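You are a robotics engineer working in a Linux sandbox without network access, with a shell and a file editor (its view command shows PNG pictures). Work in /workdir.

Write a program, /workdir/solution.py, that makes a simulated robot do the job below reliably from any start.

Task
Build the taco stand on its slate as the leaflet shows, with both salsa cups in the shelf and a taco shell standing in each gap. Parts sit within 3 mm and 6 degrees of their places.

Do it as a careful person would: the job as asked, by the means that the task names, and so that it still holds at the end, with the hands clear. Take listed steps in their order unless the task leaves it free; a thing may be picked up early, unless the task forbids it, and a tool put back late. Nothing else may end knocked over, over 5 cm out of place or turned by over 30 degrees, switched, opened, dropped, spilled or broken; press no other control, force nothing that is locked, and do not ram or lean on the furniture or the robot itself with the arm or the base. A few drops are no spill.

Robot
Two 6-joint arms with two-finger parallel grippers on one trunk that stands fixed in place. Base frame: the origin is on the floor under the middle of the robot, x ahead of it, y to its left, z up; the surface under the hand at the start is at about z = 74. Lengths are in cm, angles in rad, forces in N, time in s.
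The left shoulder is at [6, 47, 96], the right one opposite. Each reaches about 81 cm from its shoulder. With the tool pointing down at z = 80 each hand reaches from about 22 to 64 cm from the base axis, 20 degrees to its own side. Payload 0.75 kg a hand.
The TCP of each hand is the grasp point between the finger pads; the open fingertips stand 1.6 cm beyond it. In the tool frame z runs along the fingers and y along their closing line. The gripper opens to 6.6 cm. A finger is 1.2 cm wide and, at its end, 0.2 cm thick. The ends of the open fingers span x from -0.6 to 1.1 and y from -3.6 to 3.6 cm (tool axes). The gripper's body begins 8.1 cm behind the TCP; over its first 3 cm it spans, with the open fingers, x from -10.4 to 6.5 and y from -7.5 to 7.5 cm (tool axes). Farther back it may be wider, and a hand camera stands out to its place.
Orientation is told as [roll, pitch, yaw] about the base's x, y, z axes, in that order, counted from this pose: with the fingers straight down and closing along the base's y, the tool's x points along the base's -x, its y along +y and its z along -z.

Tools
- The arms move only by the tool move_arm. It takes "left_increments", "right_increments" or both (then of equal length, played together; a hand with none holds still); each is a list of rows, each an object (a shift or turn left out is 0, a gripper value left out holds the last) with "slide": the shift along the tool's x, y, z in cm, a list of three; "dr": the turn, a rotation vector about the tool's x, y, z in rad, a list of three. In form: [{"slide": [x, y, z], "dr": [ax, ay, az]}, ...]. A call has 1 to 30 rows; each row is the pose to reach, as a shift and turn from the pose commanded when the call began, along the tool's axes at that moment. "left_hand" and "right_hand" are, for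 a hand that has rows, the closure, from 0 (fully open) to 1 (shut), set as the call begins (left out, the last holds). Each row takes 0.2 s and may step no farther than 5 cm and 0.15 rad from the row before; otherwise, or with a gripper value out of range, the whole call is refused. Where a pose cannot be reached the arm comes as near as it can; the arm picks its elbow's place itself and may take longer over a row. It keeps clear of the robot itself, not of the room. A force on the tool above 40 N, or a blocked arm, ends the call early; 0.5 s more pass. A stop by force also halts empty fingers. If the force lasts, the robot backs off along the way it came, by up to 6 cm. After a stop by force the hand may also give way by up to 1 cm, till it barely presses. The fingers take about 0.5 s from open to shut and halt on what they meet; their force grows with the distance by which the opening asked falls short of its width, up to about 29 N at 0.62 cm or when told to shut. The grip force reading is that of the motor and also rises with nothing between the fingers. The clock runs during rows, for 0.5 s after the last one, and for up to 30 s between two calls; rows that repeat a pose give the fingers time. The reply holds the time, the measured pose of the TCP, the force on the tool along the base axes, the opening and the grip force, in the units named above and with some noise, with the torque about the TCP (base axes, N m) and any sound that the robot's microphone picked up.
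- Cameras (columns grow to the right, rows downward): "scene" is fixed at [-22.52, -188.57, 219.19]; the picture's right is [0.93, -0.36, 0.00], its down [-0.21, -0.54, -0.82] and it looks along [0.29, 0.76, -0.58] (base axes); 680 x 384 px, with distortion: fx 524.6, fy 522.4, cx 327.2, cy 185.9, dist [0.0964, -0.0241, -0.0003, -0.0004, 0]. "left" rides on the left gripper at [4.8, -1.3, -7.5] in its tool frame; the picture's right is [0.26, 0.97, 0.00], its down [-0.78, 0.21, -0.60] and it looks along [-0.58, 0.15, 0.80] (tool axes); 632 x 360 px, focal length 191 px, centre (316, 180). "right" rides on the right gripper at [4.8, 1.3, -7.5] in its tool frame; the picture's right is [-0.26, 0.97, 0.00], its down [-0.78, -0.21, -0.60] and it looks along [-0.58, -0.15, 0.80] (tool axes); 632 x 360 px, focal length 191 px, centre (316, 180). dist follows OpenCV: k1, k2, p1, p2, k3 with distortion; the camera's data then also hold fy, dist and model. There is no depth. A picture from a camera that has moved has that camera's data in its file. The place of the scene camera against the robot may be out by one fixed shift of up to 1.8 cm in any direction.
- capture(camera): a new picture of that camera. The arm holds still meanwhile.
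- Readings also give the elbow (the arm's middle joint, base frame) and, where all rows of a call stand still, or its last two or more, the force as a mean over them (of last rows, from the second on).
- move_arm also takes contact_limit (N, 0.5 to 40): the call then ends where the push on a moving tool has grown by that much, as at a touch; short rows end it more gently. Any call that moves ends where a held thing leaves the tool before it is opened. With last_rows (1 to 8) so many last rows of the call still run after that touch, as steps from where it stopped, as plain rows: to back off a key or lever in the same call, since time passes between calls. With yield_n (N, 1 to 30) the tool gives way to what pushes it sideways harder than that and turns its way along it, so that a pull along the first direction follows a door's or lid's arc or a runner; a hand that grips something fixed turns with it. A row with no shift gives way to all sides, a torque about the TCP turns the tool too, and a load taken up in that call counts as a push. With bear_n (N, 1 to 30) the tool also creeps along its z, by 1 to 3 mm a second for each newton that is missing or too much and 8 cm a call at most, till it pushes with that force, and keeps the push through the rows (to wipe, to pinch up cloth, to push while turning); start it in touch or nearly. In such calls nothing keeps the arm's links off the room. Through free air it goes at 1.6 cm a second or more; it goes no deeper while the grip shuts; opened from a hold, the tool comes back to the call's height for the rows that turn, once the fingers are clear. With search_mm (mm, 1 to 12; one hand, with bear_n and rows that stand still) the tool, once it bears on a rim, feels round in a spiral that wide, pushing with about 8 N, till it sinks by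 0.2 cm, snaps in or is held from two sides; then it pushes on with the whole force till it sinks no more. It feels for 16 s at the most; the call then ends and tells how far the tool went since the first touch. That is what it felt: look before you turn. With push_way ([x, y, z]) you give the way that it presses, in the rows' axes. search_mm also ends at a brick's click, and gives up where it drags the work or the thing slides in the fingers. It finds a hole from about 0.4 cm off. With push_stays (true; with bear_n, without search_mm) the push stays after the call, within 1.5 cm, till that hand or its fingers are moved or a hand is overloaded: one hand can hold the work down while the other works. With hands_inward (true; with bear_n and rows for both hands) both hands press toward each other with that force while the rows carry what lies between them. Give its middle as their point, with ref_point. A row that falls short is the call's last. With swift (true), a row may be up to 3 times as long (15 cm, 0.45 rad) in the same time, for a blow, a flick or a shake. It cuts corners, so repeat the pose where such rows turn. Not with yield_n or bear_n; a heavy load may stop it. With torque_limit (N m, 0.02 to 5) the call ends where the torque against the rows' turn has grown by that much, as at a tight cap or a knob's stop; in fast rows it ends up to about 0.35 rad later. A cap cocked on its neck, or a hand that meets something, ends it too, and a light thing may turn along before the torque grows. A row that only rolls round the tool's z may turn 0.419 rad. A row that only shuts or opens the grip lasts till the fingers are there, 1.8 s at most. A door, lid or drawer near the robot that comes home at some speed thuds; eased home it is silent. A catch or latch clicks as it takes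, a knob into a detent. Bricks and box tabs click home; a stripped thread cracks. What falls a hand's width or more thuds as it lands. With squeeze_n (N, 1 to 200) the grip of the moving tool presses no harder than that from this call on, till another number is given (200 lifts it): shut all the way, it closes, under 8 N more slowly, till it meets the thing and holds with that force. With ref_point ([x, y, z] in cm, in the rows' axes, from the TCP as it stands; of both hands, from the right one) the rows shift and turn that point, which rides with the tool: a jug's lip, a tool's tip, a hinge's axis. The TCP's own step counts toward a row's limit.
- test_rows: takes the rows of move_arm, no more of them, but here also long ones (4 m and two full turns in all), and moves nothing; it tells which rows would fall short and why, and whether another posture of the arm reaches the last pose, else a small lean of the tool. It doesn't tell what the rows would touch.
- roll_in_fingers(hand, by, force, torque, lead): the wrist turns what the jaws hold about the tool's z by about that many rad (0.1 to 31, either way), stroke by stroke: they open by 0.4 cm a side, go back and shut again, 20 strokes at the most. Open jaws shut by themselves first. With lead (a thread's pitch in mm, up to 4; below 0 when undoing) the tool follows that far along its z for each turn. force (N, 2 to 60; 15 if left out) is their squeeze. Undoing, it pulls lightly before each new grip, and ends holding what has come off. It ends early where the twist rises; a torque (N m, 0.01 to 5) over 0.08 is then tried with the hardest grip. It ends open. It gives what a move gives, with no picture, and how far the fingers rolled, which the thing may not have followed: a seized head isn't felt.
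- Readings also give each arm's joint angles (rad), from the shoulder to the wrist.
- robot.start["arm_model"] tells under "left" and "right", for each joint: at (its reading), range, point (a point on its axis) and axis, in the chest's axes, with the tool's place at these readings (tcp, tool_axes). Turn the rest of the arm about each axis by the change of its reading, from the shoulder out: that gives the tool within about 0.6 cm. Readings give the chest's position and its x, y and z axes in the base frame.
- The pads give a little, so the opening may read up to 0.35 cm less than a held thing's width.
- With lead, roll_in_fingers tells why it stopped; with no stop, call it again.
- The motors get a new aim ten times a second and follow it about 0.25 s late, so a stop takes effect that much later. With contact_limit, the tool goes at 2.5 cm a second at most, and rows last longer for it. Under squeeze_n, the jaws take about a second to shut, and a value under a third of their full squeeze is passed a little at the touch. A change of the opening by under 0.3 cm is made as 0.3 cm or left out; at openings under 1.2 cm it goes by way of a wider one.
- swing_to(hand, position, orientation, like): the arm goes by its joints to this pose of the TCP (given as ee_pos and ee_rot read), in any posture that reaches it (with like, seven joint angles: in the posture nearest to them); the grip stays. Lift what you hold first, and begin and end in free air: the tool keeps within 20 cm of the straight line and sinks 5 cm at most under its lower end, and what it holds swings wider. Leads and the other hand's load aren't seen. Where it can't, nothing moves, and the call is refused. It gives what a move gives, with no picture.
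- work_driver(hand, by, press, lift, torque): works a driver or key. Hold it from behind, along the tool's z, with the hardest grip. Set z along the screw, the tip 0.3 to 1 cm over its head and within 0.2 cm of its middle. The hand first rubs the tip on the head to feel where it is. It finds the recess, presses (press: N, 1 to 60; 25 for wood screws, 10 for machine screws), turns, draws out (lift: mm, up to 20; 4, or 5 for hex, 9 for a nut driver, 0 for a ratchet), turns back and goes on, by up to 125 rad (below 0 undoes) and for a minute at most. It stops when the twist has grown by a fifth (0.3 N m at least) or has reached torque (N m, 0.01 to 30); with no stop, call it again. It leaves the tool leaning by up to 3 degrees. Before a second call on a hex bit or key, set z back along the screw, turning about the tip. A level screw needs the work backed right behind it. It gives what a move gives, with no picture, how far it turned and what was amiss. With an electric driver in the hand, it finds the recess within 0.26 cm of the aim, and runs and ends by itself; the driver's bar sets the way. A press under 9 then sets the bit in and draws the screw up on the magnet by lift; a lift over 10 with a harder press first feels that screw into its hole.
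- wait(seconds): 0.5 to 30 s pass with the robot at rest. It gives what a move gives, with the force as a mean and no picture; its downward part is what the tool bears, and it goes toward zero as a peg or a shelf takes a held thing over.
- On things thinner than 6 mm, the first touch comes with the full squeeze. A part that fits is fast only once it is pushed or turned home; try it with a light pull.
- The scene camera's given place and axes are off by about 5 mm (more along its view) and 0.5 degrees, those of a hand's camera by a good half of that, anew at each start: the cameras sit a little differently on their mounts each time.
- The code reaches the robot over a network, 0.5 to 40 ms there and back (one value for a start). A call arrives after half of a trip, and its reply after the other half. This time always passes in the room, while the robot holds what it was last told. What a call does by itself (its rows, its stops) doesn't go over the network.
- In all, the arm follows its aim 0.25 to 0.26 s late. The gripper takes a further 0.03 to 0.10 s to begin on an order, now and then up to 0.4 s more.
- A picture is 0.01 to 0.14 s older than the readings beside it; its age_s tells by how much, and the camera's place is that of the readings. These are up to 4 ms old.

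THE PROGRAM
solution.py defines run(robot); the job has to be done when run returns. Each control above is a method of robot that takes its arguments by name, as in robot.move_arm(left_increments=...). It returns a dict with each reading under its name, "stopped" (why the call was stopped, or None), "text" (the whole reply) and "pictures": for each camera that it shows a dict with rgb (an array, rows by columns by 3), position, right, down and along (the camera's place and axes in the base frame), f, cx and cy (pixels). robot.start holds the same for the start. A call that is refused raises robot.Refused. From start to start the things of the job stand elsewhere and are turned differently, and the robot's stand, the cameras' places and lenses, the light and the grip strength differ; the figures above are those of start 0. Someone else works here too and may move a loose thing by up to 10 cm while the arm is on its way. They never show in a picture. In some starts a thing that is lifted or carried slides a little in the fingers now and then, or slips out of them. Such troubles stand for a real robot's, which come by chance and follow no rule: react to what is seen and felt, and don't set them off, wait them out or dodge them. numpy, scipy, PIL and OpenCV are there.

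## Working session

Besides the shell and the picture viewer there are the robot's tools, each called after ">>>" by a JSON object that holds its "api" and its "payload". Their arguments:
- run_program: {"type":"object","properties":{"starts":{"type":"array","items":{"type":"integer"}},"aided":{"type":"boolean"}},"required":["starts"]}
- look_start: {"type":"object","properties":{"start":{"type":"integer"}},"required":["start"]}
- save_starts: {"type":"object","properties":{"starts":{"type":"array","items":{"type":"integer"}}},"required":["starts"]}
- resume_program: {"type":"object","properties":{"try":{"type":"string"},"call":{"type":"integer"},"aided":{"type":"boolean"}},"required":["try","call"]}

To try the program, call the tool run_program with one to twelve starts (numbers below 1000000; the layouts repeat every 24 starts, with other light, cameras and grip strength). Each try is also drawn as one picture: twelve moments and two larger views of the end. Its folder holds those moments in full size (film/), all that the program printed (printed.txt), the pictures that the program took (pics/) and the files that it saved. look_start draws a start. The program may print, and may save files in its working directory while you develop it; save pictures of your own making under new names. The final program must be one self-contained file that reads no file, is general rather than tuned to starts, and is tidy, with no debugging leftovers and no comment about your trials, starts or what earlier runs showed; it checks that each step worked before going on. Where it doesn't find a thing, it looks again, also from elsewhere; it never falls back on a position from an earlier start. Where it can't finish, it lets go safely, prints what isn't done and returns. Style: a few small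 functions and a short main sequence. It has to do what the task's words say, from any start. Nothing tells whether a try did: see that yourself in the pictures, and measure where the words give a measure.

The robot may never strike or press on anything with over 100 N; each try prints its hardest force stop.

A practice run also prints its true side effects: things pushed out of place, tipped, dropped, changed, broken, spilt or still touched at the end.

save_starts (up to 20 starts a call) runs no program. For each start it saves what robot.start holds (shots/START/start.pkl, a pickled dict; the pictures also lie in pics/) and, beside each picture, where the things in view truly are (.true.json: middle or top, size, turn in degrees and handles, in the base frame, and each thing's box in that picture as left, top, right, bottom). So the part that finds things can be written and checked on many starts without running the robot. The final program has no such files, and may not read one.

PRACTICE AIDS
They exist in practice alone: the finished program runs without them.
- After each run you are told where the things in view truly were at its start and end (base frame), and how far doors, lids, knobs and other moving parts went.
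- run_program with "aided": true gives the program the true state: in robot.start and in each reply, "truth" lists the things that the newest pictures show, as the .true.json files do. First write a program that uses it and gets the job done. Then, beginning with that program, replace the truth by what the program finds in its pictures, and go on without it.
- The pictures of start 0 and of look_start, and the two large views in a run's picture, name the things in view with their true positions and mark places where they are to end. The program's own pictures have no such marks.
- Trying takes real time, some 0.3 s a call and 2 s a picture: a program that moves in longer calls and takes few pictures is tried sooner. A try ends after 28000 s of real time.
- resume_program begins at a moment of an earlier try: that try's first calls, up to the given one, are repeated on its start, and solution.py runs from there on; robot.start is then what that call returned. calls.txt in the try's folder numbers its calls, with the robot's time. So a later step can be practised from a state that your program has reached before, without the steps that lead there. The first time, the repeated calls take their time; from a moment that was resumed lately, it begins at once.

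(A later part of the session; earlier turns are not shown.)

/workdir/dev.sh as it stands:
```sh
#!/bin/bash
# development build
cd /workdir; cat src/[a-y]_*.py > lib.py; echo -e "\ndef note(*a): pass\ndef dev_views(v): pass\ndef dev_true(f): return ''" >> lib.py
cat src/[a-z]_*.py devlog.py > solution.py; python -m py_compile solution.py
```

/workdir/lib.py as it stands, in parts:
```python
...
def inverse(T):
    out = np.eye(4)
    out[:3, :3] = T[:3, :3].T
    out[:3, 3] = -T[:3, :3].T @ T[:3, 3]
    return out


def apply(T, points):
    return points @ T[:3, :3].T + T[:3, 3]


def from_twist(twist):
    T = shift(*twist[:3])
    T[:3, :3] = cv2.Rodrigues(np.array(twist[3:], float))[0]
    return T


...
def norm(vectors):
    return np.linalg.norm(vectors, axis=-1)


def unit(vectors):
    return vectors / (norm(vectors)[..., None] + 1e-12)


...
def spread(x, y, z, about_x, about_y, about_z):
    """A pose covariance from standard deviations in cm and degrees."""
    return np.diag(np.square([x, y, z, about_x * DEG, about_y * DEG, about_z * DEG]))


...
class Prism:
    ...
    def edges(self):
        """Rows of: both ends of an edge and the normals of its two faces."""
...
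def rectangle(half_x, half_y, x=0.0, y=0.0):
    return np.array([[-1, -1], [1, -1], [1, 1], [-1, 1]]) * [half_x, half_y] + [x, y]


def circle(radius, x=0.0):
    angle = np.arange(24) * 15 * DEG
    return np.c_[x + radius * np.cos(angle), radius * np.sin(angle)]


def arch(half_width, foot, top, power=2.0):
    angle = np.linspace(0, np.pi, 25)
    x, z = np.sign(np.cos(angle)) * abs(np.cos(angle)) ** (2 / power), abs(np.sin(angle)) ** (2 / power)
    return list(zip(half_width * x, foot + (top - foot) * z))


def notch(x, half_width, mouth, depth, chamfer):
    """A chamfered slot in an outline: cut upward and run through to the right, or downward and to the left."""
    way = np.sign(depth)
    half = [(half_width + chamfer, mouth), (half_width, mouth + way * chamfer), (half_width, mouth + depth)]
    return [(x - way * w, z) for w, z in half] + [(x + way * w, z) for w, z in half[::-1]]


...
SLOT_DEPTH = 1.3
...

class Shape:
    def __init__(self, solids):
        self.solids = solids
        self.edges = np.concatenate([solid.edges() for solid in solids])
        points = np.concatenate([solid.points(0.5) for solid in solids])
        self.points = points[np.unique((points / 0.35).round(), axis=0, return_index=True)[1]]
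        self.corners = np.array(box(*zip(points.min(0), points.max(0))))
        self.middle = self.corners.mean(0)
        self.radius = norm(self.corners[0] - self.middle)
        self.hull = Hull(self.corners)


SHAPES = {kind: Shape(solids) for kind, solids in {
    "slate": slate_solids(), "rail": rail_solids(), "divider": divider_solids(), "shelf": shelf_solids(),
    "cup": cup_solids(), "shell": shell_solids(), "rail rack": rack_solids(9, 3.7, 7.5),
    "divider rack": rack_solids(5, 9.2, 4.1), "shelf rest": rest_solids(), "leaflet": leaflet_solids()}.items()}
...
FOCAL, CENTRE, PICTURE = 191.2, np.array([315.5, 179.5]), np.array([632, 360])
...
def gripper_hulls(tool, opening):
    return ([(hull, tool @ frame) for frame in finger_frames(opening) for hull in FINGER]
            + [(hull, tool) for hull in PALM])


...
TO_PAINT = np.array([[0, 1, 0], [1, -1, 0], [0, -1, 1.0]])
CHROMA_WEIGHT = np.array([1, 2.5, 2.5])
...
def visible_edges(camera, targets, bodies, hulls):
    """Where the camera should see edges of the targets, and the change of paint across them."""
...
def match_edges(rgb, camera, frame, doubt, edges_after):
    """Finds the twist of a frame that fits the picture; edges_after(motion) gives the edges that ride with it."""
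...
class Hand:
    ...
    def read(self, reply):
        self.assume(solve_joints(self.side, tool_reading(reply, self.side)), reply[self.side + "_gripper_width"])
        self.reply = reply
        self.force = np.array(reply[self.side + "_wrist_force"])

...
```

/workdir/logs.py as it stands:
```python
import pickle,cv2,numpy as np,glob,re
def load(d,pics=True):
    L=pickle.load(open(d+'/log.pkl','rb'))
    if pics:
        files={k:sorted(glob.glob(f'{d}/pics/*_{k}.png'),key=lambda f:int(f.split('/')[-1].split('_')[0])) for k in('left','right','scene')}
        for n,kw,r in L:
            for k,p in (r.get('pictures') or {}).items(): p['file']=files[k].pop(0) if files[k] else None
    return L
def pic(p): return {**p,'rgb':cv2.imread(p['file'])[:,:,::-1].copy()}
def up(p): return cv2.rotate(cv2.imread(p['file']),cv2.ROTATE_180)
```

```bash
cd /workdir && cat > tl.sh <<'E'
#!/bin/bash
# tl.sh run n : last n note lines
grep -v '^ \|^$\|Traceback' runs/$1/notes.txt | tail -${2:-8} | cut -c1-${3:-200}
E
chmod +x tl.sh; for s in 49 52 53; do echo == $s; ./tl.sh 012_start$s 9; done; echo == 54; grep -A12 Traceback runs/012_start54/notes.txt | tail -5; head -1 runs/012_start54/notes.txt; for s in 55 59 60; do echo == $s; ./tl.sh 012_start$s 5; done; grep -h "SOUND\|STOPPED" runs/012*/notes.txt | cut -c1-100| sort | uniq -c | head
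```

```text
== 49
[462 820s] look | r sla0.59/31 div0.69/68 div0.55/68 div0.62/61 she0.74/70 div0.62/48 cup0.55/70 | l rai0.43/82 sla0.55/46 she0.48/209 rai0.36/115 div0.69/26 div0.38/113 div0.50/116 div0.59/100 div0.6
[462 820s] off [0.09 0.17 0.69] [-0.12 -0.72 0.13] TRUE [0.07 0.28 0.81] err [-0.02 -0.11 -0.12] tilt 1
[463 821s] press [0. 0. 0.04] w 0.00 [-0.04 0.02 0.11] [-0.01 0.06 -0.29] F [1.1 -0.2 2.2]
[464 822s] press [0. 0. -0.25] w 0.00 [-0.13 0.07 -0.08] [-0.01 0.22 -0.47] F [-0.9 -0.2 2.3]
[467 823s] look | r sla0.57/31 div0.65/63 div0.52/68 div0.62/61 she0.68/68 div0.60/48 cup0.53/69 | l rai0.43/84 sla0.56/40 rai0.34/134 she0.51/197 div0.70/50 div0.34/113 div0.47/114 div0.60/102 div0.5
[467 823s] off [-0.21 0.07 -0.11] [-0.3 0.08 -0.11] TRUE [-0.14 0.19 0.01] err [-0.06 -0.11 -0.12] tilt 0
[471 827s] look | r sla0.54/32 div0.71/68 div0.56/68 div0.63/61 she0.67/84 div0.60/48 cup0.49/68 | l rai0.41/99 sla0.52/48 rai0.37/108 div0.72/47 div0.40/109 div0.51/94 she0.55/210 div0.64/82 div0.58/
[471 827s] DONE shell [-0.2 0.12 -0.05] [-0.57 0.35 -0.29] TRUE [-0.24 0.2 0.01] err [0.06 -0.05 -0.07] tilt 0
<run_path>.Trouble: the shell does not sit right
== 52
[643 1042s] look | l sla0.69/33 she0.64/35 she0.51/98 she0.63/170 she0.67/130 cup0.62/77 div0.62/67 | r sla0.32/70 rai0.39/100 rai0.49/55 she0.49/221 she0.48/184 she0.46/174 she0.60/209 div0.31/85 div
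[643 1042s] off [0.16 0.01 0.8 ] [-0.06 -0.06 0.02] TRUE [0.07 0. 0.71] err [0.08 0.01 0.09] tilt 2
[644 1044s] press [0. 0. 0.15] w 0.00 [0.08 0.05 0.27] [0.17 -0.2 -0.04] F [0.9 0.7 3. ]
[645 1045s] press [0. 0. -0.25] w 0.00 [0.15 0.1 0.17] [0.29 -0.44 0.11] F [-0.5 -1.5 6.9]
[648 1046s] look | l sla0.70/33 she0.63/35 she0.58/99 div0.46/43 she0.63/169 cup0.62/78 div0.61/67 she0.55/134 | r sla0.28/70 rai0.42/99 rai0.51/50 she0.48/189 she0.45/175 she0.60/209 div0.32/86 div0.
[648 1046s] off [0.18 0.11 0.2 ] [0.29 0.26 0.16] TRUE [0.07 0. 0.11] err [0.12 0.09 0.09] tilt 2
[652 1050s] look | l sla0.72/33 she0.62/35 she0.60/99 div0.49/41 she0.63/170 cup0.62/78 cup0.14/27 she0.56/151 div0.62/67 | r sla0.42/119 rai0.53/48 rai0.46/99 she0.39/157 she0.59/198 she0.46/157 div0
[652 1050s] DONE shell [0.22 0.07 0.08] [0.31 0.59 0.25] TRUE [0.17 0. 0.01] err [0.08 0.05 0.07] tilt 0
<run_path>.Trouble: the shell does not sit right
== 53
[491 830s] look | l sla0.55/48 rai0.21/19 she0.56/25 div0.24/44 div0.58/51 div0.64/127 she0.54/235 cup0.61/68 cup0.36/21 | r sla0.41/69 rai0.53/97 rai0.49/67 she0.62/207 div0.45/76 div0.51/111 div0.60
[491 830s] off [0.24 0.06 0.66] [-0.14 -0.26 0.23] TRUE [0.3 0.1 0.61] err [-0.07 -0.03 0.05] tilt 1
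[494 832s] look | l sla0.55/49 rai0.12/19 she0.56/25 div0.21/42 div0.59/52 div0.65/126 she0.54/234 cup0.59/68 cup0.37/23 | r sla0.34/67 rai0.45/97 rai0.52/69 she0.62/207 div0.46/74 div0.51/111 div0.60
[494 832s] off [0.15 -0.06 0.65] [-0.16 -0.02 -0.2 ] TRUE [0.3 -0. 0.61] err [-0.15 -0.06 0.03] tilt 1
[495 833s] press [0. 0. -0.] w 0.00 [0.12 0. 0.13] [-0.15 -0.28 -0.08] F [-1. -2.6 2.4]
[496 834s] press [0. 0. -0.25] w 0.00 [0.11 0.01 0.13] [-0.02 -0.18 -0.14] F [0.3 -0.2 0.5]
[499 835s] look | l sla0.54/65 rai0.16/19 she0.58/24 div0.30/39 div0.45/47 div0.61/53 div0.63/126 cup0.62/68 cup0.41/23 she0.54/227 | r sla0.38/64 rai0.51/93 rai0.44/70 she0.63/203 div0.42/78 div0.51/
[499 835s] off [0.21 0.07 0.13] [0.08 -0.17 -0.19] TRUE [0.3 0.1 0.11] err [-0.1 -0.03 0.02] tilt 1
<run_path>.Trouble: the shell does not go in
== 54
 pick, place, meeting = plan([part for part in world.all(kind) if part.parent is not slate], slate.pose() @ seat)
       ~~~~^^^^^^^^^^^^^^^^^^^^^^^^^^^^^^^^^^^^^^^^^^^^^^^^^^^^^^^^^^^^^^^^^^^^^^^^^^^^^^^^^^^^^
 File "solution.py", line 1169, in plan
 things, kind = parts[0].world.things, parts[0].kind
     ~~~~~^^^
[25 40s] missing ['shell'] (0.9, 'shell')
== 55
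[472 779s] look | l sla0.61/57 she0.60/60 div0.59/91 div0.66/81 div0.50/86 cup0.65/67 cup0.70/31 div0.47/55 | r sla0.65/112 rai0.50/55 rai0.62/38 she0.67/184 div0.51/91 div0.55/97 div0.74/37 cup0.38/1
[472 779s] off [0.03 -0.12 0.26] [-0.26 0.08 0.15] TRUE [-0.01 -0.11 0.1 ] err [0.05 -0. 0.16] tilt 3
[476 783s] look | l sla0.61/57 she0.60/74 div0.60/91 div0.67/82 div0.50/86 cup0.66/67 cup0.66/82 div0.46/56 | r sla0.59/143 rai0.51/99 rai0.61/46 she0.58/249 div0.39/92 div0.51/108 div0.51/95 div0.64/
[476 783s] DONE cup [-0.02 0.05 0.3 ] [-0.25 0.09 0.16] TRUE [0.03 0.03 -0. ] err [-0.04 0.04 0.3 ] tilt 0
<run_path>.Trouble: the cup does not sit right
== 59
[407 720s] look | l she0.51/101 sla0.65/33 div0.52/93 div0.55/90 cup0.43/28 div0.66/17 | r rai0.44/85 sla0.55/45 div0.61/16 div0.33/29 she0.52/247 cup0.44/215
[407 720s] off [-0.2 -0.2 0.09] [-0.89 0.84 0.28] TRUE [-0.23 -0.14 0.1 ] err [0.06 -0.02 -0.01] tilt 0
[411 724s] look | l she0.54/102 sla0.65/33 div0.59/92 div0.57/91 cup0.58/79 div0.67/17 | r rai0.52/62 sla0.46/67 div0.52/59 div0.60/37 div0.61/23 div0.57/89 she0.51/198 cup0.58/236
[411 724s] DONE cup [-0.19 -0.24 0.13] [-1.05 1.02 0.21] TRUE [-0.23 -0.14 0. ] err [0.09 -0.06 0.12] tilt 0
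<run_path>.Trouble: the cup does not sit right
== 60
[85 142s] look | l sla0.72/203 rai0.51/262 | r sla0.76/98 rai0.41/186
[85 142s] off [0.06 -0.06 0.14] [-0.13 0.5 0.57] TRUE [0.04 0.11 0. ] err [0.04 -0.17 0.14] tilt 0
[89 146s] look | l sla0.72/198 rai0.53/286 | r sla0.66/140 rai0.46/194
[89 146s] DONE rail [0.07 -0.1 0.18] [-0.26 0.5 0.68] TRUE [0.04 0.11 0. ] err [0.04 -0.2 0.18] tilt 0
<run_path>.Trouble: the rail does not sit right
```

```bash
cd /workdir && echo == 50; ./tl.sh 012_start50 60 150 | grep -v look | head -36; echo == 58; ./tl.sh 012_start58 24 150 | grep -v look;  for s in 62 63; do echo == $s; ./tl.sh 012_start$s 4; done; head -qn1 runs/012*/notes.txt
```

```text
== 50
[254 449s] press [-0.27 0.22 -0.25] w 0.00 [0.12 -0.27 0.12] [-0.48 -0.21 -0.21] F [-1. -3.3 5.9]
[257 450s] off [-0.02 -0.15 0.05] [-0.48 0.55 -0.07] TRUE [0.12 -0. 0. ] err [-0.1 -0.12 0.05] tilt 1
[261 454s] DONE divider [-0.02 -0.09 0.02] [0.48 0.67 -0.07] TRUE [0.02 0.02 0. ] err [0. -0.14 0.02] tilt 0
[264 462s] PLAN divider left 0.8 right 0.2 [61.22 29.21 74.6 ] tilt [62, 30]
[278 487s] shut divider left off [-0.14 -0.1 -0.02] [0.31 -0.1 -0.05] width 0.48 F [-0.7 0.1 0.9]
[291 513s] shut divider right off [-0.03 -0.02 -0.01] [-0.14 0.03 -0.12] width 0.48 F [1.5 0.6 0.2]
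[301 533s] off [0.2 0.19 6.43] [0.31 0.02 -0.48] TRUE [0.24 0.4 6.3 ] err [-0.04 -0.23 0.13] tilt 1
[304 536s] off [0.44 0.19 3.17] [0.17 0.48 0.07] TRUE [0.43 0.36 3.2 ] err [0.03 -0.18 -0.03] tilt 1
[305 538s] press [0.45 0. 2.22] w 0.00 [0.72 0.01 2.73] [0.11 -0.29 0.01] F [0. 0.6 4.2]
[306 539s] press [0.45 0. 1.91] w 0.00 [0.82 0.03 2.67] [0.22 -0.57 -0.16] F [1.2 0.9 6.5]
[307 542s] press [0.3 -0.02 2.22] w 0.20 [0.47 0.09 2.66] [0.26 -0.45 -0.02] F [4.9 3.5 -1.2]
[308 546s] press [0.29 -0.06 2.21] w 0.35 [0.52 0.06 2.64] [0.26 -0.5 0.38] F [-0.1 1.3 8.1]
[309 550s] press [0.26 -0.09 2.19] w 0.50 [0.72 -0.2 2.65] [0.11 -0.79 0.01] F [-1.8 -1.5 1. ]
[312 551s] off [0.41 -0.11 2.54] [0.08 0.68 0.17] TRUE [0.47 0.05 2.6 ] err [-0.02 -0.16 -0.06] tilt 0
[315 553s] off [0.34 0.04 2.96] [-0.17 0.63 -0. ] TRUE [0.41 0.26 3. ] err [-0.04 -0.22 -0.04] tilt 1
[316 554s] press [0.45 0. 2.07] w 0.00 [0.75 0. 2.66] [0.06 -0.41 0.29] F [-0.4 0.9 4.9]
[317 556s] press [0.45 0. 1.86] w 0.00 [0.85 0.03 2.64] [0.07 -0.79 0.17] F [0.2 -0.4 6.8]
[318 559s] press [0.3 -0.02 2.19] w 0.20 [0.23 0.05 2.54] [0.13 0.03 0.12] F [1. 1.4 -1.3]
[319 563s] press [0.41 -0.04 2.09] w 0.35 [0.5 0.13 2.12] [0.03 -0.08 0.06] F [-3.4 -1.7 1.1]
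[320 564s] press [0.41 -0.04 1.47] w 0.00 [0.44 0.04 1.62] [0.02 -0.07 0.04] F [0.1 1. 1.9]
[321 565s] press [0.41 -0.04 1.17] w 0.00 [0.4 -0.05 1.33] [-0.09 0.16 -0.02] F [0.2 1. 1.3]
[322 566s] press [0. 0. 0.68] w 0.00 [0.42 0.01 1.29] [-0.13 -0.5 -0.11] F [2. 2.7 6.9]
[323 570s] press [-0.15 -0. 0.84] w 0.20 [0.15 0.13 1.26] [0.59 -0.47 -0.02] F [1.1 1.9 -2.6]
[324 574s] press [-0.23 -0.07 0.81] w 0.35 [0.23 0.04 1.26] [0.26 -0.81 0.29] F [-1.5 -2.4 5.3]
[325 579s] press [-0.34 -0.09 0.81] w 0.50 [-0.05 0.01 1.48] [0.44 -0.57 0.01] F [0.4 0.9 -2.1]
[328 580s] off [-0.07 0.1 1.52] [0.48 -0.8 0.01] TRUE [-0.19 0.28 1.6 ] err [0.07 -0.21 -0.08] tilt 3
[331 582s] off [0.21 0.01 3.02] [-0.09 -0.52 -0.02] TRUE [0.2 0.2 3.1] err [-0.01 -0.19 -0.08] tilt 2
[334 584s] off [0.3 0.08 3.04] [-0.09 0.3 0.39] TRUE [0.32 0.28 3.1 ] err [0. -0.19 -0.06] tilt 1
[335 586s] press [0.45 0. 2.13] w 0.00 [0.64 0.01 2.67] [0.2 -0.22 0.31] F [-1.9 -0.9 4.8]
[336 587s] press [0.45 0. 1.87] w 0.00 [0.76 0.03 2.61] [0.21 -0.62 0.14] F [-1.4 -2.3 6. ]
[337 590s] press [0.3 -0.02 2.16] w 0.20 [0.64 0.07 2.61] [0.2 -0.73 -0.04] F [4. 3.5 3.4]
[338 594s] press [0.2 -0.05 2.16] w 0.35 [0.45 0.13 2.58] [0.29 -0.49 0.19] F [1.6 2.4 1.9]
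[339 599s] press [0.21 -0.12 2.13] w 0.50 [0.69 -0.26 2.48] [0.04 -0.62 0.04] F [-2.6 -2.5 1.8]
[342 599s] off [0.36 -0.25 2.3 ] [-0.13 0.63 -0.26] TRUE [0.46 -0.05 2.4 ] err [-0.06 -0.19 -0.1 ] tilt 1
[345 602s] off [0.37 0.11 3.32] [0.07 0.86 0.02] TRUE [0.41 0.26 3.4 ] err [0. -0.16 -0.08] tilt 1
[346 603s] press [0.45 0. 2.33] w 0.00 [0.66 0.04 2.7 ] [-0.02 -0.5 0.05] F [1.2 1.2 4.4]
== 58
[89 149s] press [-0.16 -0.01 0.09] w 0.35 [0.11 0.03 0.51] [0.2 -0.43 0.02] F [-2.7 3.3 9. ]
[90 154s] press [-0.21 -0.03 0.06] w 0.50 [-0.12 -0. 0.15] [-0.1 -0.29 0.06] F [-0.2 0.3 2.2]
[91 154s] press [-0.21 -0.03 -0.25] w 0.00 [-0.12 -0. 0.14] [-0.1 -0.29 0.06] F [0.6 0.5 7.7]
[94 155s] off [-0.11 0.05 0.27] [0.06 0.57 -0. ] TRUE [-0.12 0. 0. ] err [0.03 0.05 0.27] tilt 0
[97 157s] off [0.1 0.03 0.93] [-0.02 -0.69 -0.07] TRUE [-0.02 -0. 0.8 ] err [0.09 0.03 0.13] tilt 1
[98 159s] press [0. 0. 0.28] w 0.00 [0.1 -0.01 0.49] [0.14 -0.06 0.11] F [-6.6 6.9 3.6]
[99 160s] press [0. 0. -0.16] w 0.00 [0.12 0. 0.47] [0.05 -0.24 -0.03] F [-3.4 4.4 8.8]
[100 163s] press [-0.06 -0. 0.02] w 0.20 [0.12 0.01 0.46] [0. -0.36 0.01] F [-2.3 3. 8.7]
[101 167s] press [-0.12 -0. 0.01] w 0.35 [-0.07 0. 0.13] [0.12 0.05 -0.07] F [0.7 -0.6 7.6]
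[102 168s] press [-0.12 -0. -0.25] w 0.00 [-0.07 0. 0.13] [0.13 -0.01 -0.02] F [-3.4 4.2 6.4]
[105 169s] off [-0.08 0.06 0.31] [0.18 0.73 -0. ] TRUE [-0.02 -0. 0. ] err [-0.03 0.05 0.31] tilt 0
[108 171s] off [0.29 0.02 1.2 ] [-0.26 -1.11 0.16] TRUE [0.18 -0.01 1. ] err [0.06 0.04 0.2 ] tilt 1
[111 172s] off [0.09 0.07 1.39] [0.19 -0.23 0.13] TRUE [-0.01 0.1 1.2 ] err [0.09 -0.04 0.19] tilt 0
[112 173s] press [0. 0. 0.74] w 0.00 [0.03 -0.04 0.89] [-0.06 -0.11 0.09] F [-1.4 1.2 0.9]
[113 175s] press [0. 0. 0.24] w 0.00 [0.11 0. 0.36] [0.11 -0.27 -0.06] F [-0.7 -0.4 1.9]
[114 176s] press [0. 0. -0.25] w 0.00 [0.1 -0. 0.21] [-0.02 -0.17 -0.09] F [-4.7 4.6 5.7]
[117 177s] off [0.07 0.04 0.3 ] [-0.11 0.53 -0.12] TRUE [0.08 -0.01 0. ] err [0.01 0.05 0.3 ] tilt 0
<run_path>.Trouble: the rail does not go in
== 62
[390 654s] DONE shelf [0.15 0.02 -0.07] [-0.06 0.26 -0.17] TRUE [-0.05 0.07 -0. ] err [0.2 -0.05 -0.07] tilt 0
[392 659s] PLAN cup right 0.1 right 0.7 [24.26 -34.89 74.03] tilt [14, 14]
[395 668s] look | r she0.61/146 cup0.29/160
<run_path>.Trouble: the cup is not where it was
== 63
[409 690s] PLAN cup right 0.1 right 0.9 [26.57 -39.81 74.01] tilt [14, 14]
[412 699s] look | r she0.62/100 cup0.48/161
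[415 702s] look | r she0.59/90 cup0.00/219
<run_path>.Trouble: the cup is not where it was
[25 41s] missing [] (1.5, 'shell')
[25 44s] missing [] (1.0, 'shell')
[25 40s] missing [] (0.4, 'shell')
[25 39s] missing [] (0.7, 'shell')
[25 40s] missing ['shell'] (0.9, 'shell')
[25 40s] missing [] (0.7, 'shell')
[25 39s] missing [] (0.9, 'shell')
[25 40s] missing [] (1.6, 'shell')
[25 39s] missing [] (1.1, 'shell')
[25 43s] missing [] (0.9, 'shell')
[25 38s] missing ['shell'] (0.7, 'shell')
[25 39s] missing [] (1.0, 'shell')
```

```bash
cd /workdir && sed -i 's/^SLOTS = .*/SLOTS = -12.9 + 4.6 * np.arange(5)/' src/b_models.py && ./dev.sh && cat > ov.py <<'E'
"""overlay: python ov.py run call [kinds] -> tmp/ov.png"""
import sys,pickle,cv2,numpy as np
from lib import *
import logs
def getview(d,call):
    V=pickle.load(open(f'runs/{d}/views.pkl','rb')); L=logs.load(f'runs/{d}')
    v=min(V,key=lambda v:abs(v[0]-call)); n,kw,r=L[v[0]]
    side=kw['camera']; return v,side,logs.pic(r['pictures'][side])['rgb']
def refit(rgb,cam,things,hulls,it=1):
    things=[[k,T,q] for k,T,q in things]
    for t in things*it:
        others=[(SHAPES[k],T) for k,T,q in things if T is not t[1]]
        def ea(m):
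            moved=[(SHAPES[t[0]],m@t[1])]; return visible_edges(cam,moved,moved+others,hulls)
        f=match_edges(rgb.astype(np.float32),cam,t[1],spread(.1,.1,.1,.7,.7,.7),ea)
        if f: t[1]=t[1]@from_twist(f.twist); t[2]=f.quality
    return things
def hulls_of(v): return [(h,T,0.15) for tool,o in v[3] for h,T in gripper_hulls(tool,o)[:4]]
def draw(rgb,cam,things,hulls,kinds,W=1100,H=700,pad=12):
    bodies=[(SHAPES[k],T) for k,T,q in things]; pts=[]
    for (k,T,q),b in zip(things,bodies):
        if k in kinds: pts.append(visible_edges(cam,[b],bodies,hulls).pixels)
    P=np.concatenate(pts); lo=(P.min(0)-pad).clip(0).astype(int); hi=np.minimum(P.max(0)+pad,PICTURE).astype(int)
    s=min(W/(hi-lo)[0],H/(hi-lo)[1]); crop=rgb[lo[1]:hi[1],lo[0]:hi[0]].astype(np.float32); crop=(255*(crop/np.percentile(crop,99.5)).clip(0,1)**0.7).astype(np.uint8)
    im=cv2.resize(crop[:,:,::-1],None,fx=s,fy=s,interpolation=cv2.INTER_CUBIC)
    for p in P: cv2.circle(im,tuple(((p-lo+.5)*s).astype(int)),1,(255,255,0),-1)
    return cv2.rotate(im,cv2.ROTATE_180)
def sheet(ims,name='tmp/ov.png',cols=2):
    h=max(i.shape[0] for i in ims); w=max(i.shape[1] for i in ims)
    ims=[cv2.copyMakeBorder(i,0,h-i.shape[0],0,w-i.shape[1],cv2.BORDER_CONSTANT) for i in ims]
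    while len(ims)%cols: ims.append(ims[0]*0)
    cv2.imwrite(name,np.vstack([np.hstack(ims[k:k+cols]) for k in range(0,len(ims),cols)]))
if __name__=='__main__':
    ims=[]
    for a in sys.argv[2:]:
        d,call=a.split(':'); v,side,rgb=getview(d,int(call)); hs=hulls_of(v); th=refit(rgb,v[1],v[2],hs,2)
        print(a,side,[(k,q and round(q,2)) for k,T,q in th if k in sys.argv[1].split(',')])
        ims.append(draw(rgb,v[1],th,hs,sys.argv[1].split(','),*((1300,450) if 'rail' in sys.argv[1] else (650,450))))
    sheet(ims,cols=1 if 'rail' in sys.argv[1] else 2)
E
grep "look\|PLAN\|shut" runs/012_start58/notes.txt | head -14 | cut -c1-120; export OMP_NUM_THREADS=1; python ov.py rail,slate 012_start58:116 012_start58:117
```

```text
[25 40s] PLAN rail left 0.1 left 1.0 [31.89 1.54 74.63] tilt [14, 14]
[28 56s] look | l sla0.67/191 rai0.42/169 rai0.66/225 rai0.43/167
[31 59s] look | l sla0.65/111 rai0.42/256 rai0.45/184 rai0.59/87
[34 65s] shut rail left off [-0.04 0.05 0.08] [-0.11 -0.17 0.28] width 0.73 F [0.7 1.1 -0.3]
[36 68s] look | l rai0.30/201
[40 76s] look | r sla0.73/267 rai0.45/249 | l sla0.74/123 rai0.49/199
[43 79s] look | r sla0.63/236 rai0.51/265 | l sla0.64/110 rai0.50/200
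[48 82s] look | r sla0.71/241 rai0.46/183 | l sla0.74/88 rai0.51/174
[52 86s] look | r sla0.72/254 rai0.46/238 | l sla0.74/134 rai0.58/262
[54 92s] PLAN rail left 0.1 left 0.7 [27.97 2.45 74.64] tilt [14, 14]
[57 101s] look | l sla0.60/143 rai0.55/241 rai0.22/19 rai0.44/170
[60 104s] look | l rai0.40/197 sla0.57/101 rai0.54/197
[62 109s] shut rail left off [-0.01 0.05 0. ] [-0.03 -0.05 0.11] width 0.73 F [0.8 -0.3 0.2]
[64 112s] look | l rai0.22/204
012_start58:116 right [('slate', np.float64(0.55)), ('rail', np.float64(0.5)), ('rail', np.float64(0.44))]
012_start58:117 left [('slate', np.float64(0.65)), ('rail', np.float64(0.55)), ('rail', np.float64(0.54))]
```

View /workdir/tmp/ov.png

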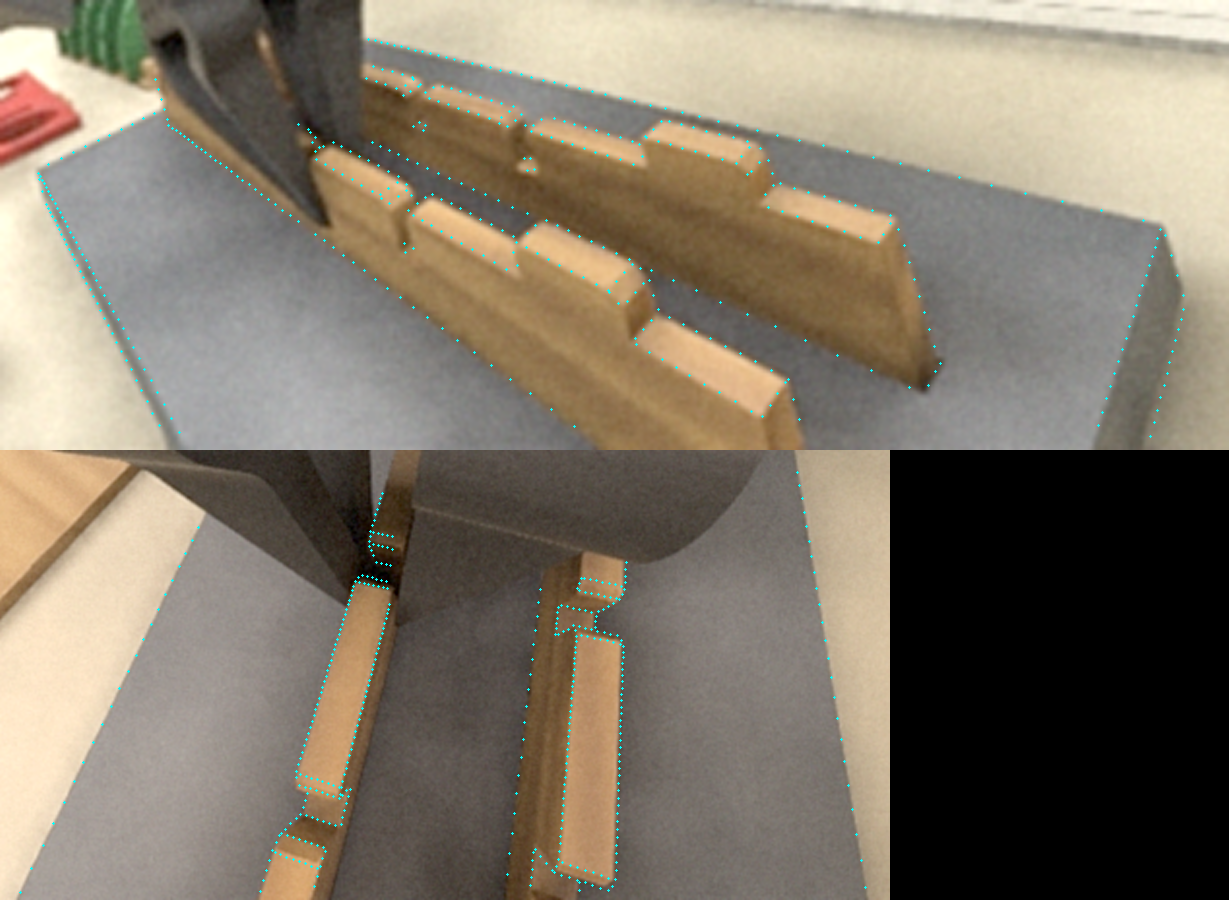

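```bash
cd /workdir && cat > dims.py <<'E'
import sys,glob,pickle,numpy as np,lib,logs
from lib import *
from ov import hulls_of,refit
src=open('src/b_models.py').read(); src=src[:src.index('class Shape')]
rng=np.random.default_rng(1)
def samples(kind,n):
    out=[]
    for d in sorted(glob.glob('runs/012_*')):
        V=pickle.load(open(d+'/views.pkl','rb')); L=logs.load(d); c=[]
        for v in V:
            for j,(k,T,q) in enumerate(v[2]):
                if k==kind and q and q>0.4:
                    dist=norm(apply(T,SHAPES[k].middle)-v[1][:3,3])
                    if dist<(30 if kind=='slate' else 21): c.append((v,j))
        for i in rng.permutation(len(c))[:n]:
            v,j=c[i]; nn,kw,r=L[v[0]]; out.append((v,j,logs.pic(r['pictures'][kw['camera']])['rgb'].astype(np.float32)))
    return out
def score(kind,S,old,new):
    assert old in src,old
    g=dict(vars(lib)); exec(src.replace(old,new),g); shape=Shape(g[kind+'_solids']()); tot=[]
    for v,j,rgb in S:
        T=v[2][j][1]; others=[(SHAPES[k],P) for i,(k,P,q) in enumerate(v[2]) if i!=j]; hs=hulls_of(v)
        def ea(m):
            moved=[(shape,m@T)]; return visible_edges(v[1],moved,moved+others,hs)
        f=match_edges(rgb,v[1],T,spread(.08,.08,.08,.5,.5,.5),ea); tot.append(f.quality if f else 0)
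    return np.mean(tot)
P={'rail':[('notch(x, %s,',.36,.05),('-SLOT_DEPTH, %s)',.2,.08),('TAB_TOP = 3.4, %s',10.8,.1),('TAB_TOP = %s',3.4,.07),('10.8, %s',4.2,.07),('SLOT_DEPTH = %s',1.3,.15),('= %s + 4.6',-12.9,.08),('+ %s * np.arange(5)',4.6,.03)],
'divider':[('notch(x, %s, 0',.46,.05),('SLOT_DEPTH, %s)',.22,.1),('arch(5.6, %s',1.2,.2),('5.6, 1.2, %s',6.8,.1),('SLOT_DEPTH = %s',1.3,.1),('power=%s',2.0,.06)],
'shelf':[('rectangle(%s, 1.27',.45,.05),('0.45, %s',1.27,.06),('circle(%s, s',2.1,.05),('HOLE_X = %s',5.35,.06),('rectangle(%s, 2.8)',8,.08),('8, %s)',2.8,.06),('holes, 0, %s',.8,.08)],
'cup':[('circle(%s + 0.13',1.66,.06),('+ %s * k)]',.13,.04),('circle(%s), circle',2.09,.05),('circle(%s)[::-1]], 4.8',1.86,.05),('[::-1]], %s, 5',4.8,.08)],
'shell':[('SHELL_LEAN = %s',.93,.07),('0.93, %s',6.15,.1),('6.15, %s',.13,.02),('arch(6.38, %s',1.3,.25),('LEAN), %s',1.76,.1),('wall], %s',-.18,.05)],
'slate':[('rectangle(%s, 8.5',16,.08),('16, %s)',8.5,.06),('rectangle(%s, 0.45',14.1,.1),('14.1, %s',.45,.04),('GROOVE_Y = %s',1.6,.08),('0.8, %s\nRAIL',2.2,.04)]}
for kind in sys.argv[1:]:
    S=samples(kind,4); base=score(kind,S,'WOOD','WOOD'); print(kind,len(S),'%.3f'%base)
    for pat,val,d in P[kind]:
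        a,b=(score(kind,S,pat%val,pat%round(val+s*d,3)) for s in(-1,1)); cur=a+b-2*base
        print('  %-28r %6.2f  %+.4f %+.4f -> %s'%(pat,val,a-base,b-base,'%.2f'%(val+d*np.clip((a-b)/2/cur,-2,2)) if cur<0 else 'flat'),flush=True)
E
export OMP_NUM_THREADS=1; (python dims.py rail divider slate > tmp/d1.txt 2>&1 &) ; python dims.py shelf cup shell > tmp/d2.txt 2>&1; sleep 20; cat tmp/d1.txt tmp/d2.txt
```

```text
rail 48 0.531
  'notch(x, %s,'                 0.36  +0.0048 -0.0149 -> 0.31
  '-SLOT_DEPTH, %s)'             0.20  +0.0044 -0.0078 -> 0.06
  'TAB_TOP = 3.4, %s'           10.80  +0.0002 -0.0088 -> 10.75
  'TAB_TOP = %s'                 3.40  -0.0020 +0.0031 -> flat
  '10.8, %s'                     4.20  +0.0024 -0.0017 -> flat
  'SLOT_DEPTH = %s'              1.30  -0.0052 +0.0010 -> 1.41
  '= %s + 4.6'                 -12.90  -0.0023 +0.0056 -> flat
  '+ %s * np.arange(5)'          4.60  -0.0077 +0.0063 -> 4.66
divider 40 0.600
  'notch(x, %s, 0'               0.46  -0.0010 -0.0016 -> 0.45
  'SLOT_DEPTH, %s)'              0.22  +0.0002 +0.0006 -> flat
  'arch(5.6, %s'                 1.20  -0.0091 +0.0010 -> 1.33
  '5.6, 1.2, %s'                 6.80  +0.0010 -0.0089 -> 6.74
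  'SLOT_DEPTH = %s'              1.30  -0.0007 +0.0015 -> flat
Traceback (most recent call last):
  File "/workdir/dims.py", line 36, in <module>
    a,b=(score(kind,S,pat%val,pat%round(val+s*d,3)) for s in(-1,1)); cur=a+b-2*base
    ^^^
  File "/workdir/dims.py", line 36, in <genexpr>
    a,b=(score(kind,S,pat%val,pat%round(val+s*d,3)) for s in(-1,1)); cur=a+b-2*base
         ~~~~~^^^^^^^^^^^^^^^^^^^^^^^^^^^^^^^^^^^^^
  File "/workdir/dims.py", line 19, in score
    assert old in src,old
           ^^^^^^^^^^
AssertionError: power=2.0
shelf 36 0.623
  'rectangle(%s, 1.27'           0.45  -0.0125 +0.0045 -> 0.50
  '0.45, %s'                     1.27  -0.0016 -0.0105 -> 1.25
  'circle(%s, s'                 2.10  -0.0370 -0.0135 -> 2.11
  'HOLE_X = %s'                  5.35  -0.0062 -0.0273 -> 5.33
  'rectangle(%s, 2.8)'           8.00  -0.0261 -0.0059 -> 8.03
  '8, %s)'                       2.80  -0.0146 -0.0239 -> 2.79
  'holes, 0, %s'                 0.80  +0.0258 -0.0331 -> 0.64
cup 32 0.512
  'circle(%s + 0.13'             1.66  -0.0064 +0.0063 -> 1.78
  '+ %s * k)]'                   0.13  -0.0034 +0.0021 -> 0.21
  'circle(%s), circle'           2.09  -0.0028 -0.0065 -> 2.08
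  'circle(%s)[::-1]], 4.8'       1.86  +0.0078 +0.0014 -> flat
  '[::-1]], %s, 5'               4.80  +0.0025 -0.0008 -> flat
shell 23 0.601
  'SHELL_LEAN = %s'              0.93  +0.0035 -0.0162 -> 0.88
  '0.93, %s'                     6.15  +0.0004 -0.0105 -> 6.10
  '6.15, %s'                     0.13  +0.0010 -0.0408 -> 0.12
  'arch(6.38, %s'                1.30  -0.0253 -0.0064 -> 1.37
  'LEAN), %s'                    1.76  -0.0290 -0.0145 -> 1.78
  'wall], %s'                   -0.18  -0.0072 +0.0027 -> -0.12
```

```bash
cd /workdir && grep -n "shut shelf\|shut cup\|DONE shelf\|DONE cup" runs/012_start57/notes.txt | cut -c1-140; export OMP_NUM_THREADS=1; n=$(grep "shut shelf" runs/012_start57/notes.txt | head -1| sed 's/\[\([0-9]*\) .*/\1/'); m=$(grep "DONE shelf" runs/012_start57/notes.txt | sed 's/\[\([0-9]*\) .*/\1/'); c=$(grep "DONE cup" runs/012_start57/notes.txt | head -1| sed 's/\[\([0-9]*\) .*/\1/');  python ov.py shelf,cup 012_start57:$((n-2)) 012_start57:$((m-1)) 012_start57:$c 012_start57:$((c-1))
```

```text
214:[379 659s] shut shelf left off [-0.13 0.06 -0.09] [-0.17 -0.28 0.26] width 5.47 F [-2.4 1. -0.3]
218:[392 682s] shut shelf right off [-0.05 -0.06 0.07] [-0.04 -0.01 -0.02] width 5.47 F [0.6 -0.4 0.1]
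230:[416 718s] DONE shelf [-0.07 -0.09 -0.03] [-0.68 -0.04 -0.32] TRUE [0.07 -0.15 0. ] err [-0.14 0.07 -0.03] tilt 0
234:[429 747s] shut cup right off [-0.01 -0.02 -0.02] [0.02 -0.19 0.15] width 4.1 F [3.3 -1.2 -0.1]
248:[451 778s] DONE cup [0.04 0.28 0.12] [1.82 -0.65 -0.17] TRUE [0.03 0.11 0. ] err [-0.02 0.09 0.12] tilt 0
252:[462 802s] shut cup right off [-0.19 0.02 -0.07] [0.18 -0.08 -0.34] width 4.03 F [0.4 0.3 0.2]
269:[486 832s] DONE cup [-0.09 -0.07 0.21] [-0.45 -0.1 0.19] TRUE [-0.04 -0.09 0. ] err [-0.05 0.03 0.21] tilt 0
012_start57:377 left [('shelf', np.float64(0.69))]
012_start57:415 left [('shelf', np.float64(0.7))]
012_start57:451 right [('shelf', np.float64(0.58)), ('cup', np.float64(0.63))]
012_start57:450 left [('shelf', np.float64(0.54)), ('cup', np.float64(0.51))]
```

View /workdir/tmp/ov.png

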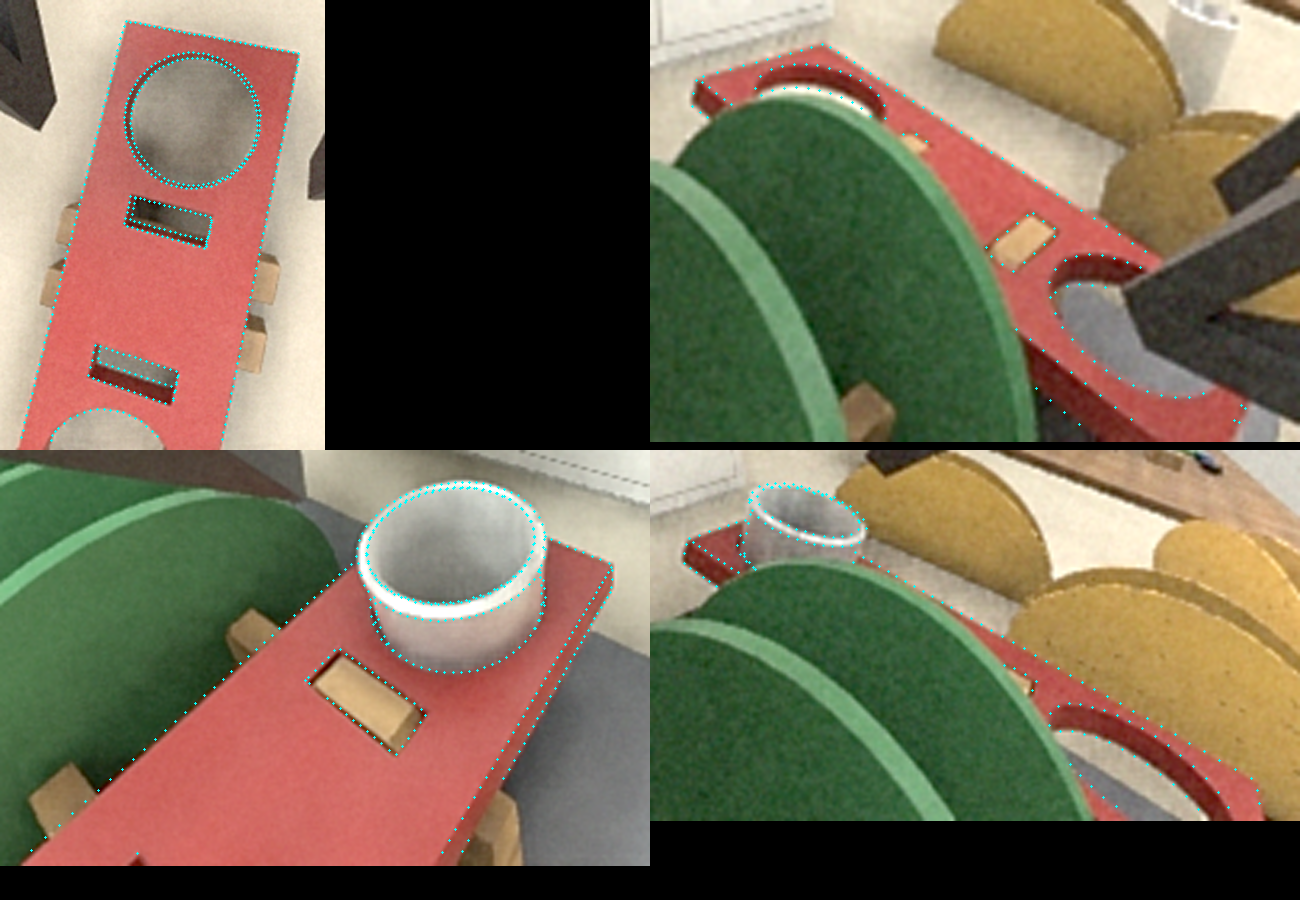

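```bash
cd /workdir && cat > bias.py <<'E'
import sys,pickle,os,numpy as np,lib
sys.argv=sys.argv[:1]
from dims import *
if os.path.exists('tmp/S.pkl'): SS=pickle.load(open('tmp/S.pkl','rb'))
else:
    SS={k:samples(k,3) for k in P}; pickle.dump(SS,open('tmp/S.pkl','wb'))
base=lib.edge_response
def resid(kind,gam,fix):
    """mean residual toward the bright side after fitting, px; and rms"""
    out=[];qs=[]
    def er(rgb,edges,reach):
        line = edges.pixels[:, None] + edges.normals[:, None] * np.arange(-reach - 1, reach + 1.1, 0.5)[:, None]
        beside = edges.normals[:, None, ::-1] * [1, -1]
        colour = sum(cv2.remap(rgb, (line + k * beside).astype(np.float32), None, cv2.INTER_LINEAR, borderMode=cv2.BORDER_REPLICATE) for k in (-1, 0, 1)) / 3
        den=cv2.blur(colour,(13,1))[:,2:-2] if not fix or reach>4 else colour.mean(1,keepdims=True)
        change = (colour[:, 4:] - colour[:, :-4]) / (den + 6/gam**3)/gam @ TO_PAINT.T * CHROMA_WEIGHT
        strength = np.sum(change * unit(edges.contrast)[:, None], 2).clip(0)
        agreement = strength ** 2 / (np.sum(change ** 2, 2) + 1e-4)
        return strength, strength / (strength + 0.08 + 0.05 * norm(edges.contrast)[:, None]) * agreement
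    lib.edge_response=er
    for v,j,rgb in SS[kind]:
        rgb=(255*(rgb/255)**gam).astype(np.float32)
        T=v[2][j][1]; others=[(SHAPES[k],P) for i,(k,P,q) in enumerate(v[2]) if i!=j]; hs=hulls_of(v); shape=SHAPES[kind]
        def ea(m):
            moved=[(shape,m@T)]; return visible_edges(v[1],moved,moved+others,hs)
        f=match_edges(rgb,v[1],T,spread(.08,.08,.08,.5,.5,.5),ea)
        if not f: continue
        e=ea(T@from_twist(f.twist)@inverse(T)); st,sc=er(rgb,e,4); b,h,a=st[:,:-2],st[:,1:-1],st[:,2:]
        pl=np.arange(-3.5,3.6,.5)+.25*((b-a)/(b-2*h+a-1e-9)).clip(-1,1); w=sc[:,1:-1]*((h>=b)&(h>a))*np.exp(-.5*pl**2)
        r=pl[np.arange(len(pl)),w.argmax(1)]; ok=(w.max(1)>.3)&(abs(e.contrast[:,0])>.3); out+=list((r*np.sign(e.contrast[:,0]))[ok]); qs.append(f.quality)
    return '%s %+.3f rms %.3f q %.3f'%(kind[:5],np.mean(out),np.sqrt(np.mean(np.square(out))),np.mean(qs))
for gam,fix in((1,0),(1,1),(1.5,1),(2.2,1)):
    print(gam,fix,' | '.join(resid(k,gam,fix) for k in P),flush=True)
E
export OMP_NUM_THREADS=1; python bias.py
```

```text
1 0 rail -0.153 rms 0.416 q 0.535 | divid -0.065 rms 0.361 q 0.593 | shelf -0.021 rms 0.540 q 0.594 | cup +0.005 rms 0.551 q 0.494 | shell -0.113 rms 0.520 q 0.610 | slate -0.074 rms 0.326 q 0.649
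1 1 rail -0.057 rms 0.383 q 0.517 | divid -0.013 rms 0.333 q 0.590 | shelf -0.007 rms 0.495 q 0.600 | cup +0.049 rms 0.551 q 0.497 | shell -0.078 rms 0.509 q 0.614 | slate -0.025 rms 0.298 q 0.647
1.5 1 rail +0.051 rms 0.382 q 0.507 | divid +0.029 rms 0.326 q 0.576 | shelf +0.003 rms 0.470 q 0.589 | cup +0.085 rms 0.555 q 0.494 | shell -0.067 rms 0.519 q 0.604 | slate +0.006 rms 0.281 q 0.631
2.2 1 rail +0.188 rms 0.437 q 0.494 | divid +0.087 rms 0.345 q 0.539 | shelf +0.032 rms 0.482 q 0.566 | cup +0.116 rms 0.556 q 0.473 | shell -0.042 rms 0.521 q 0.574 | slate +0.047 rms 0.287 q 0.595
```

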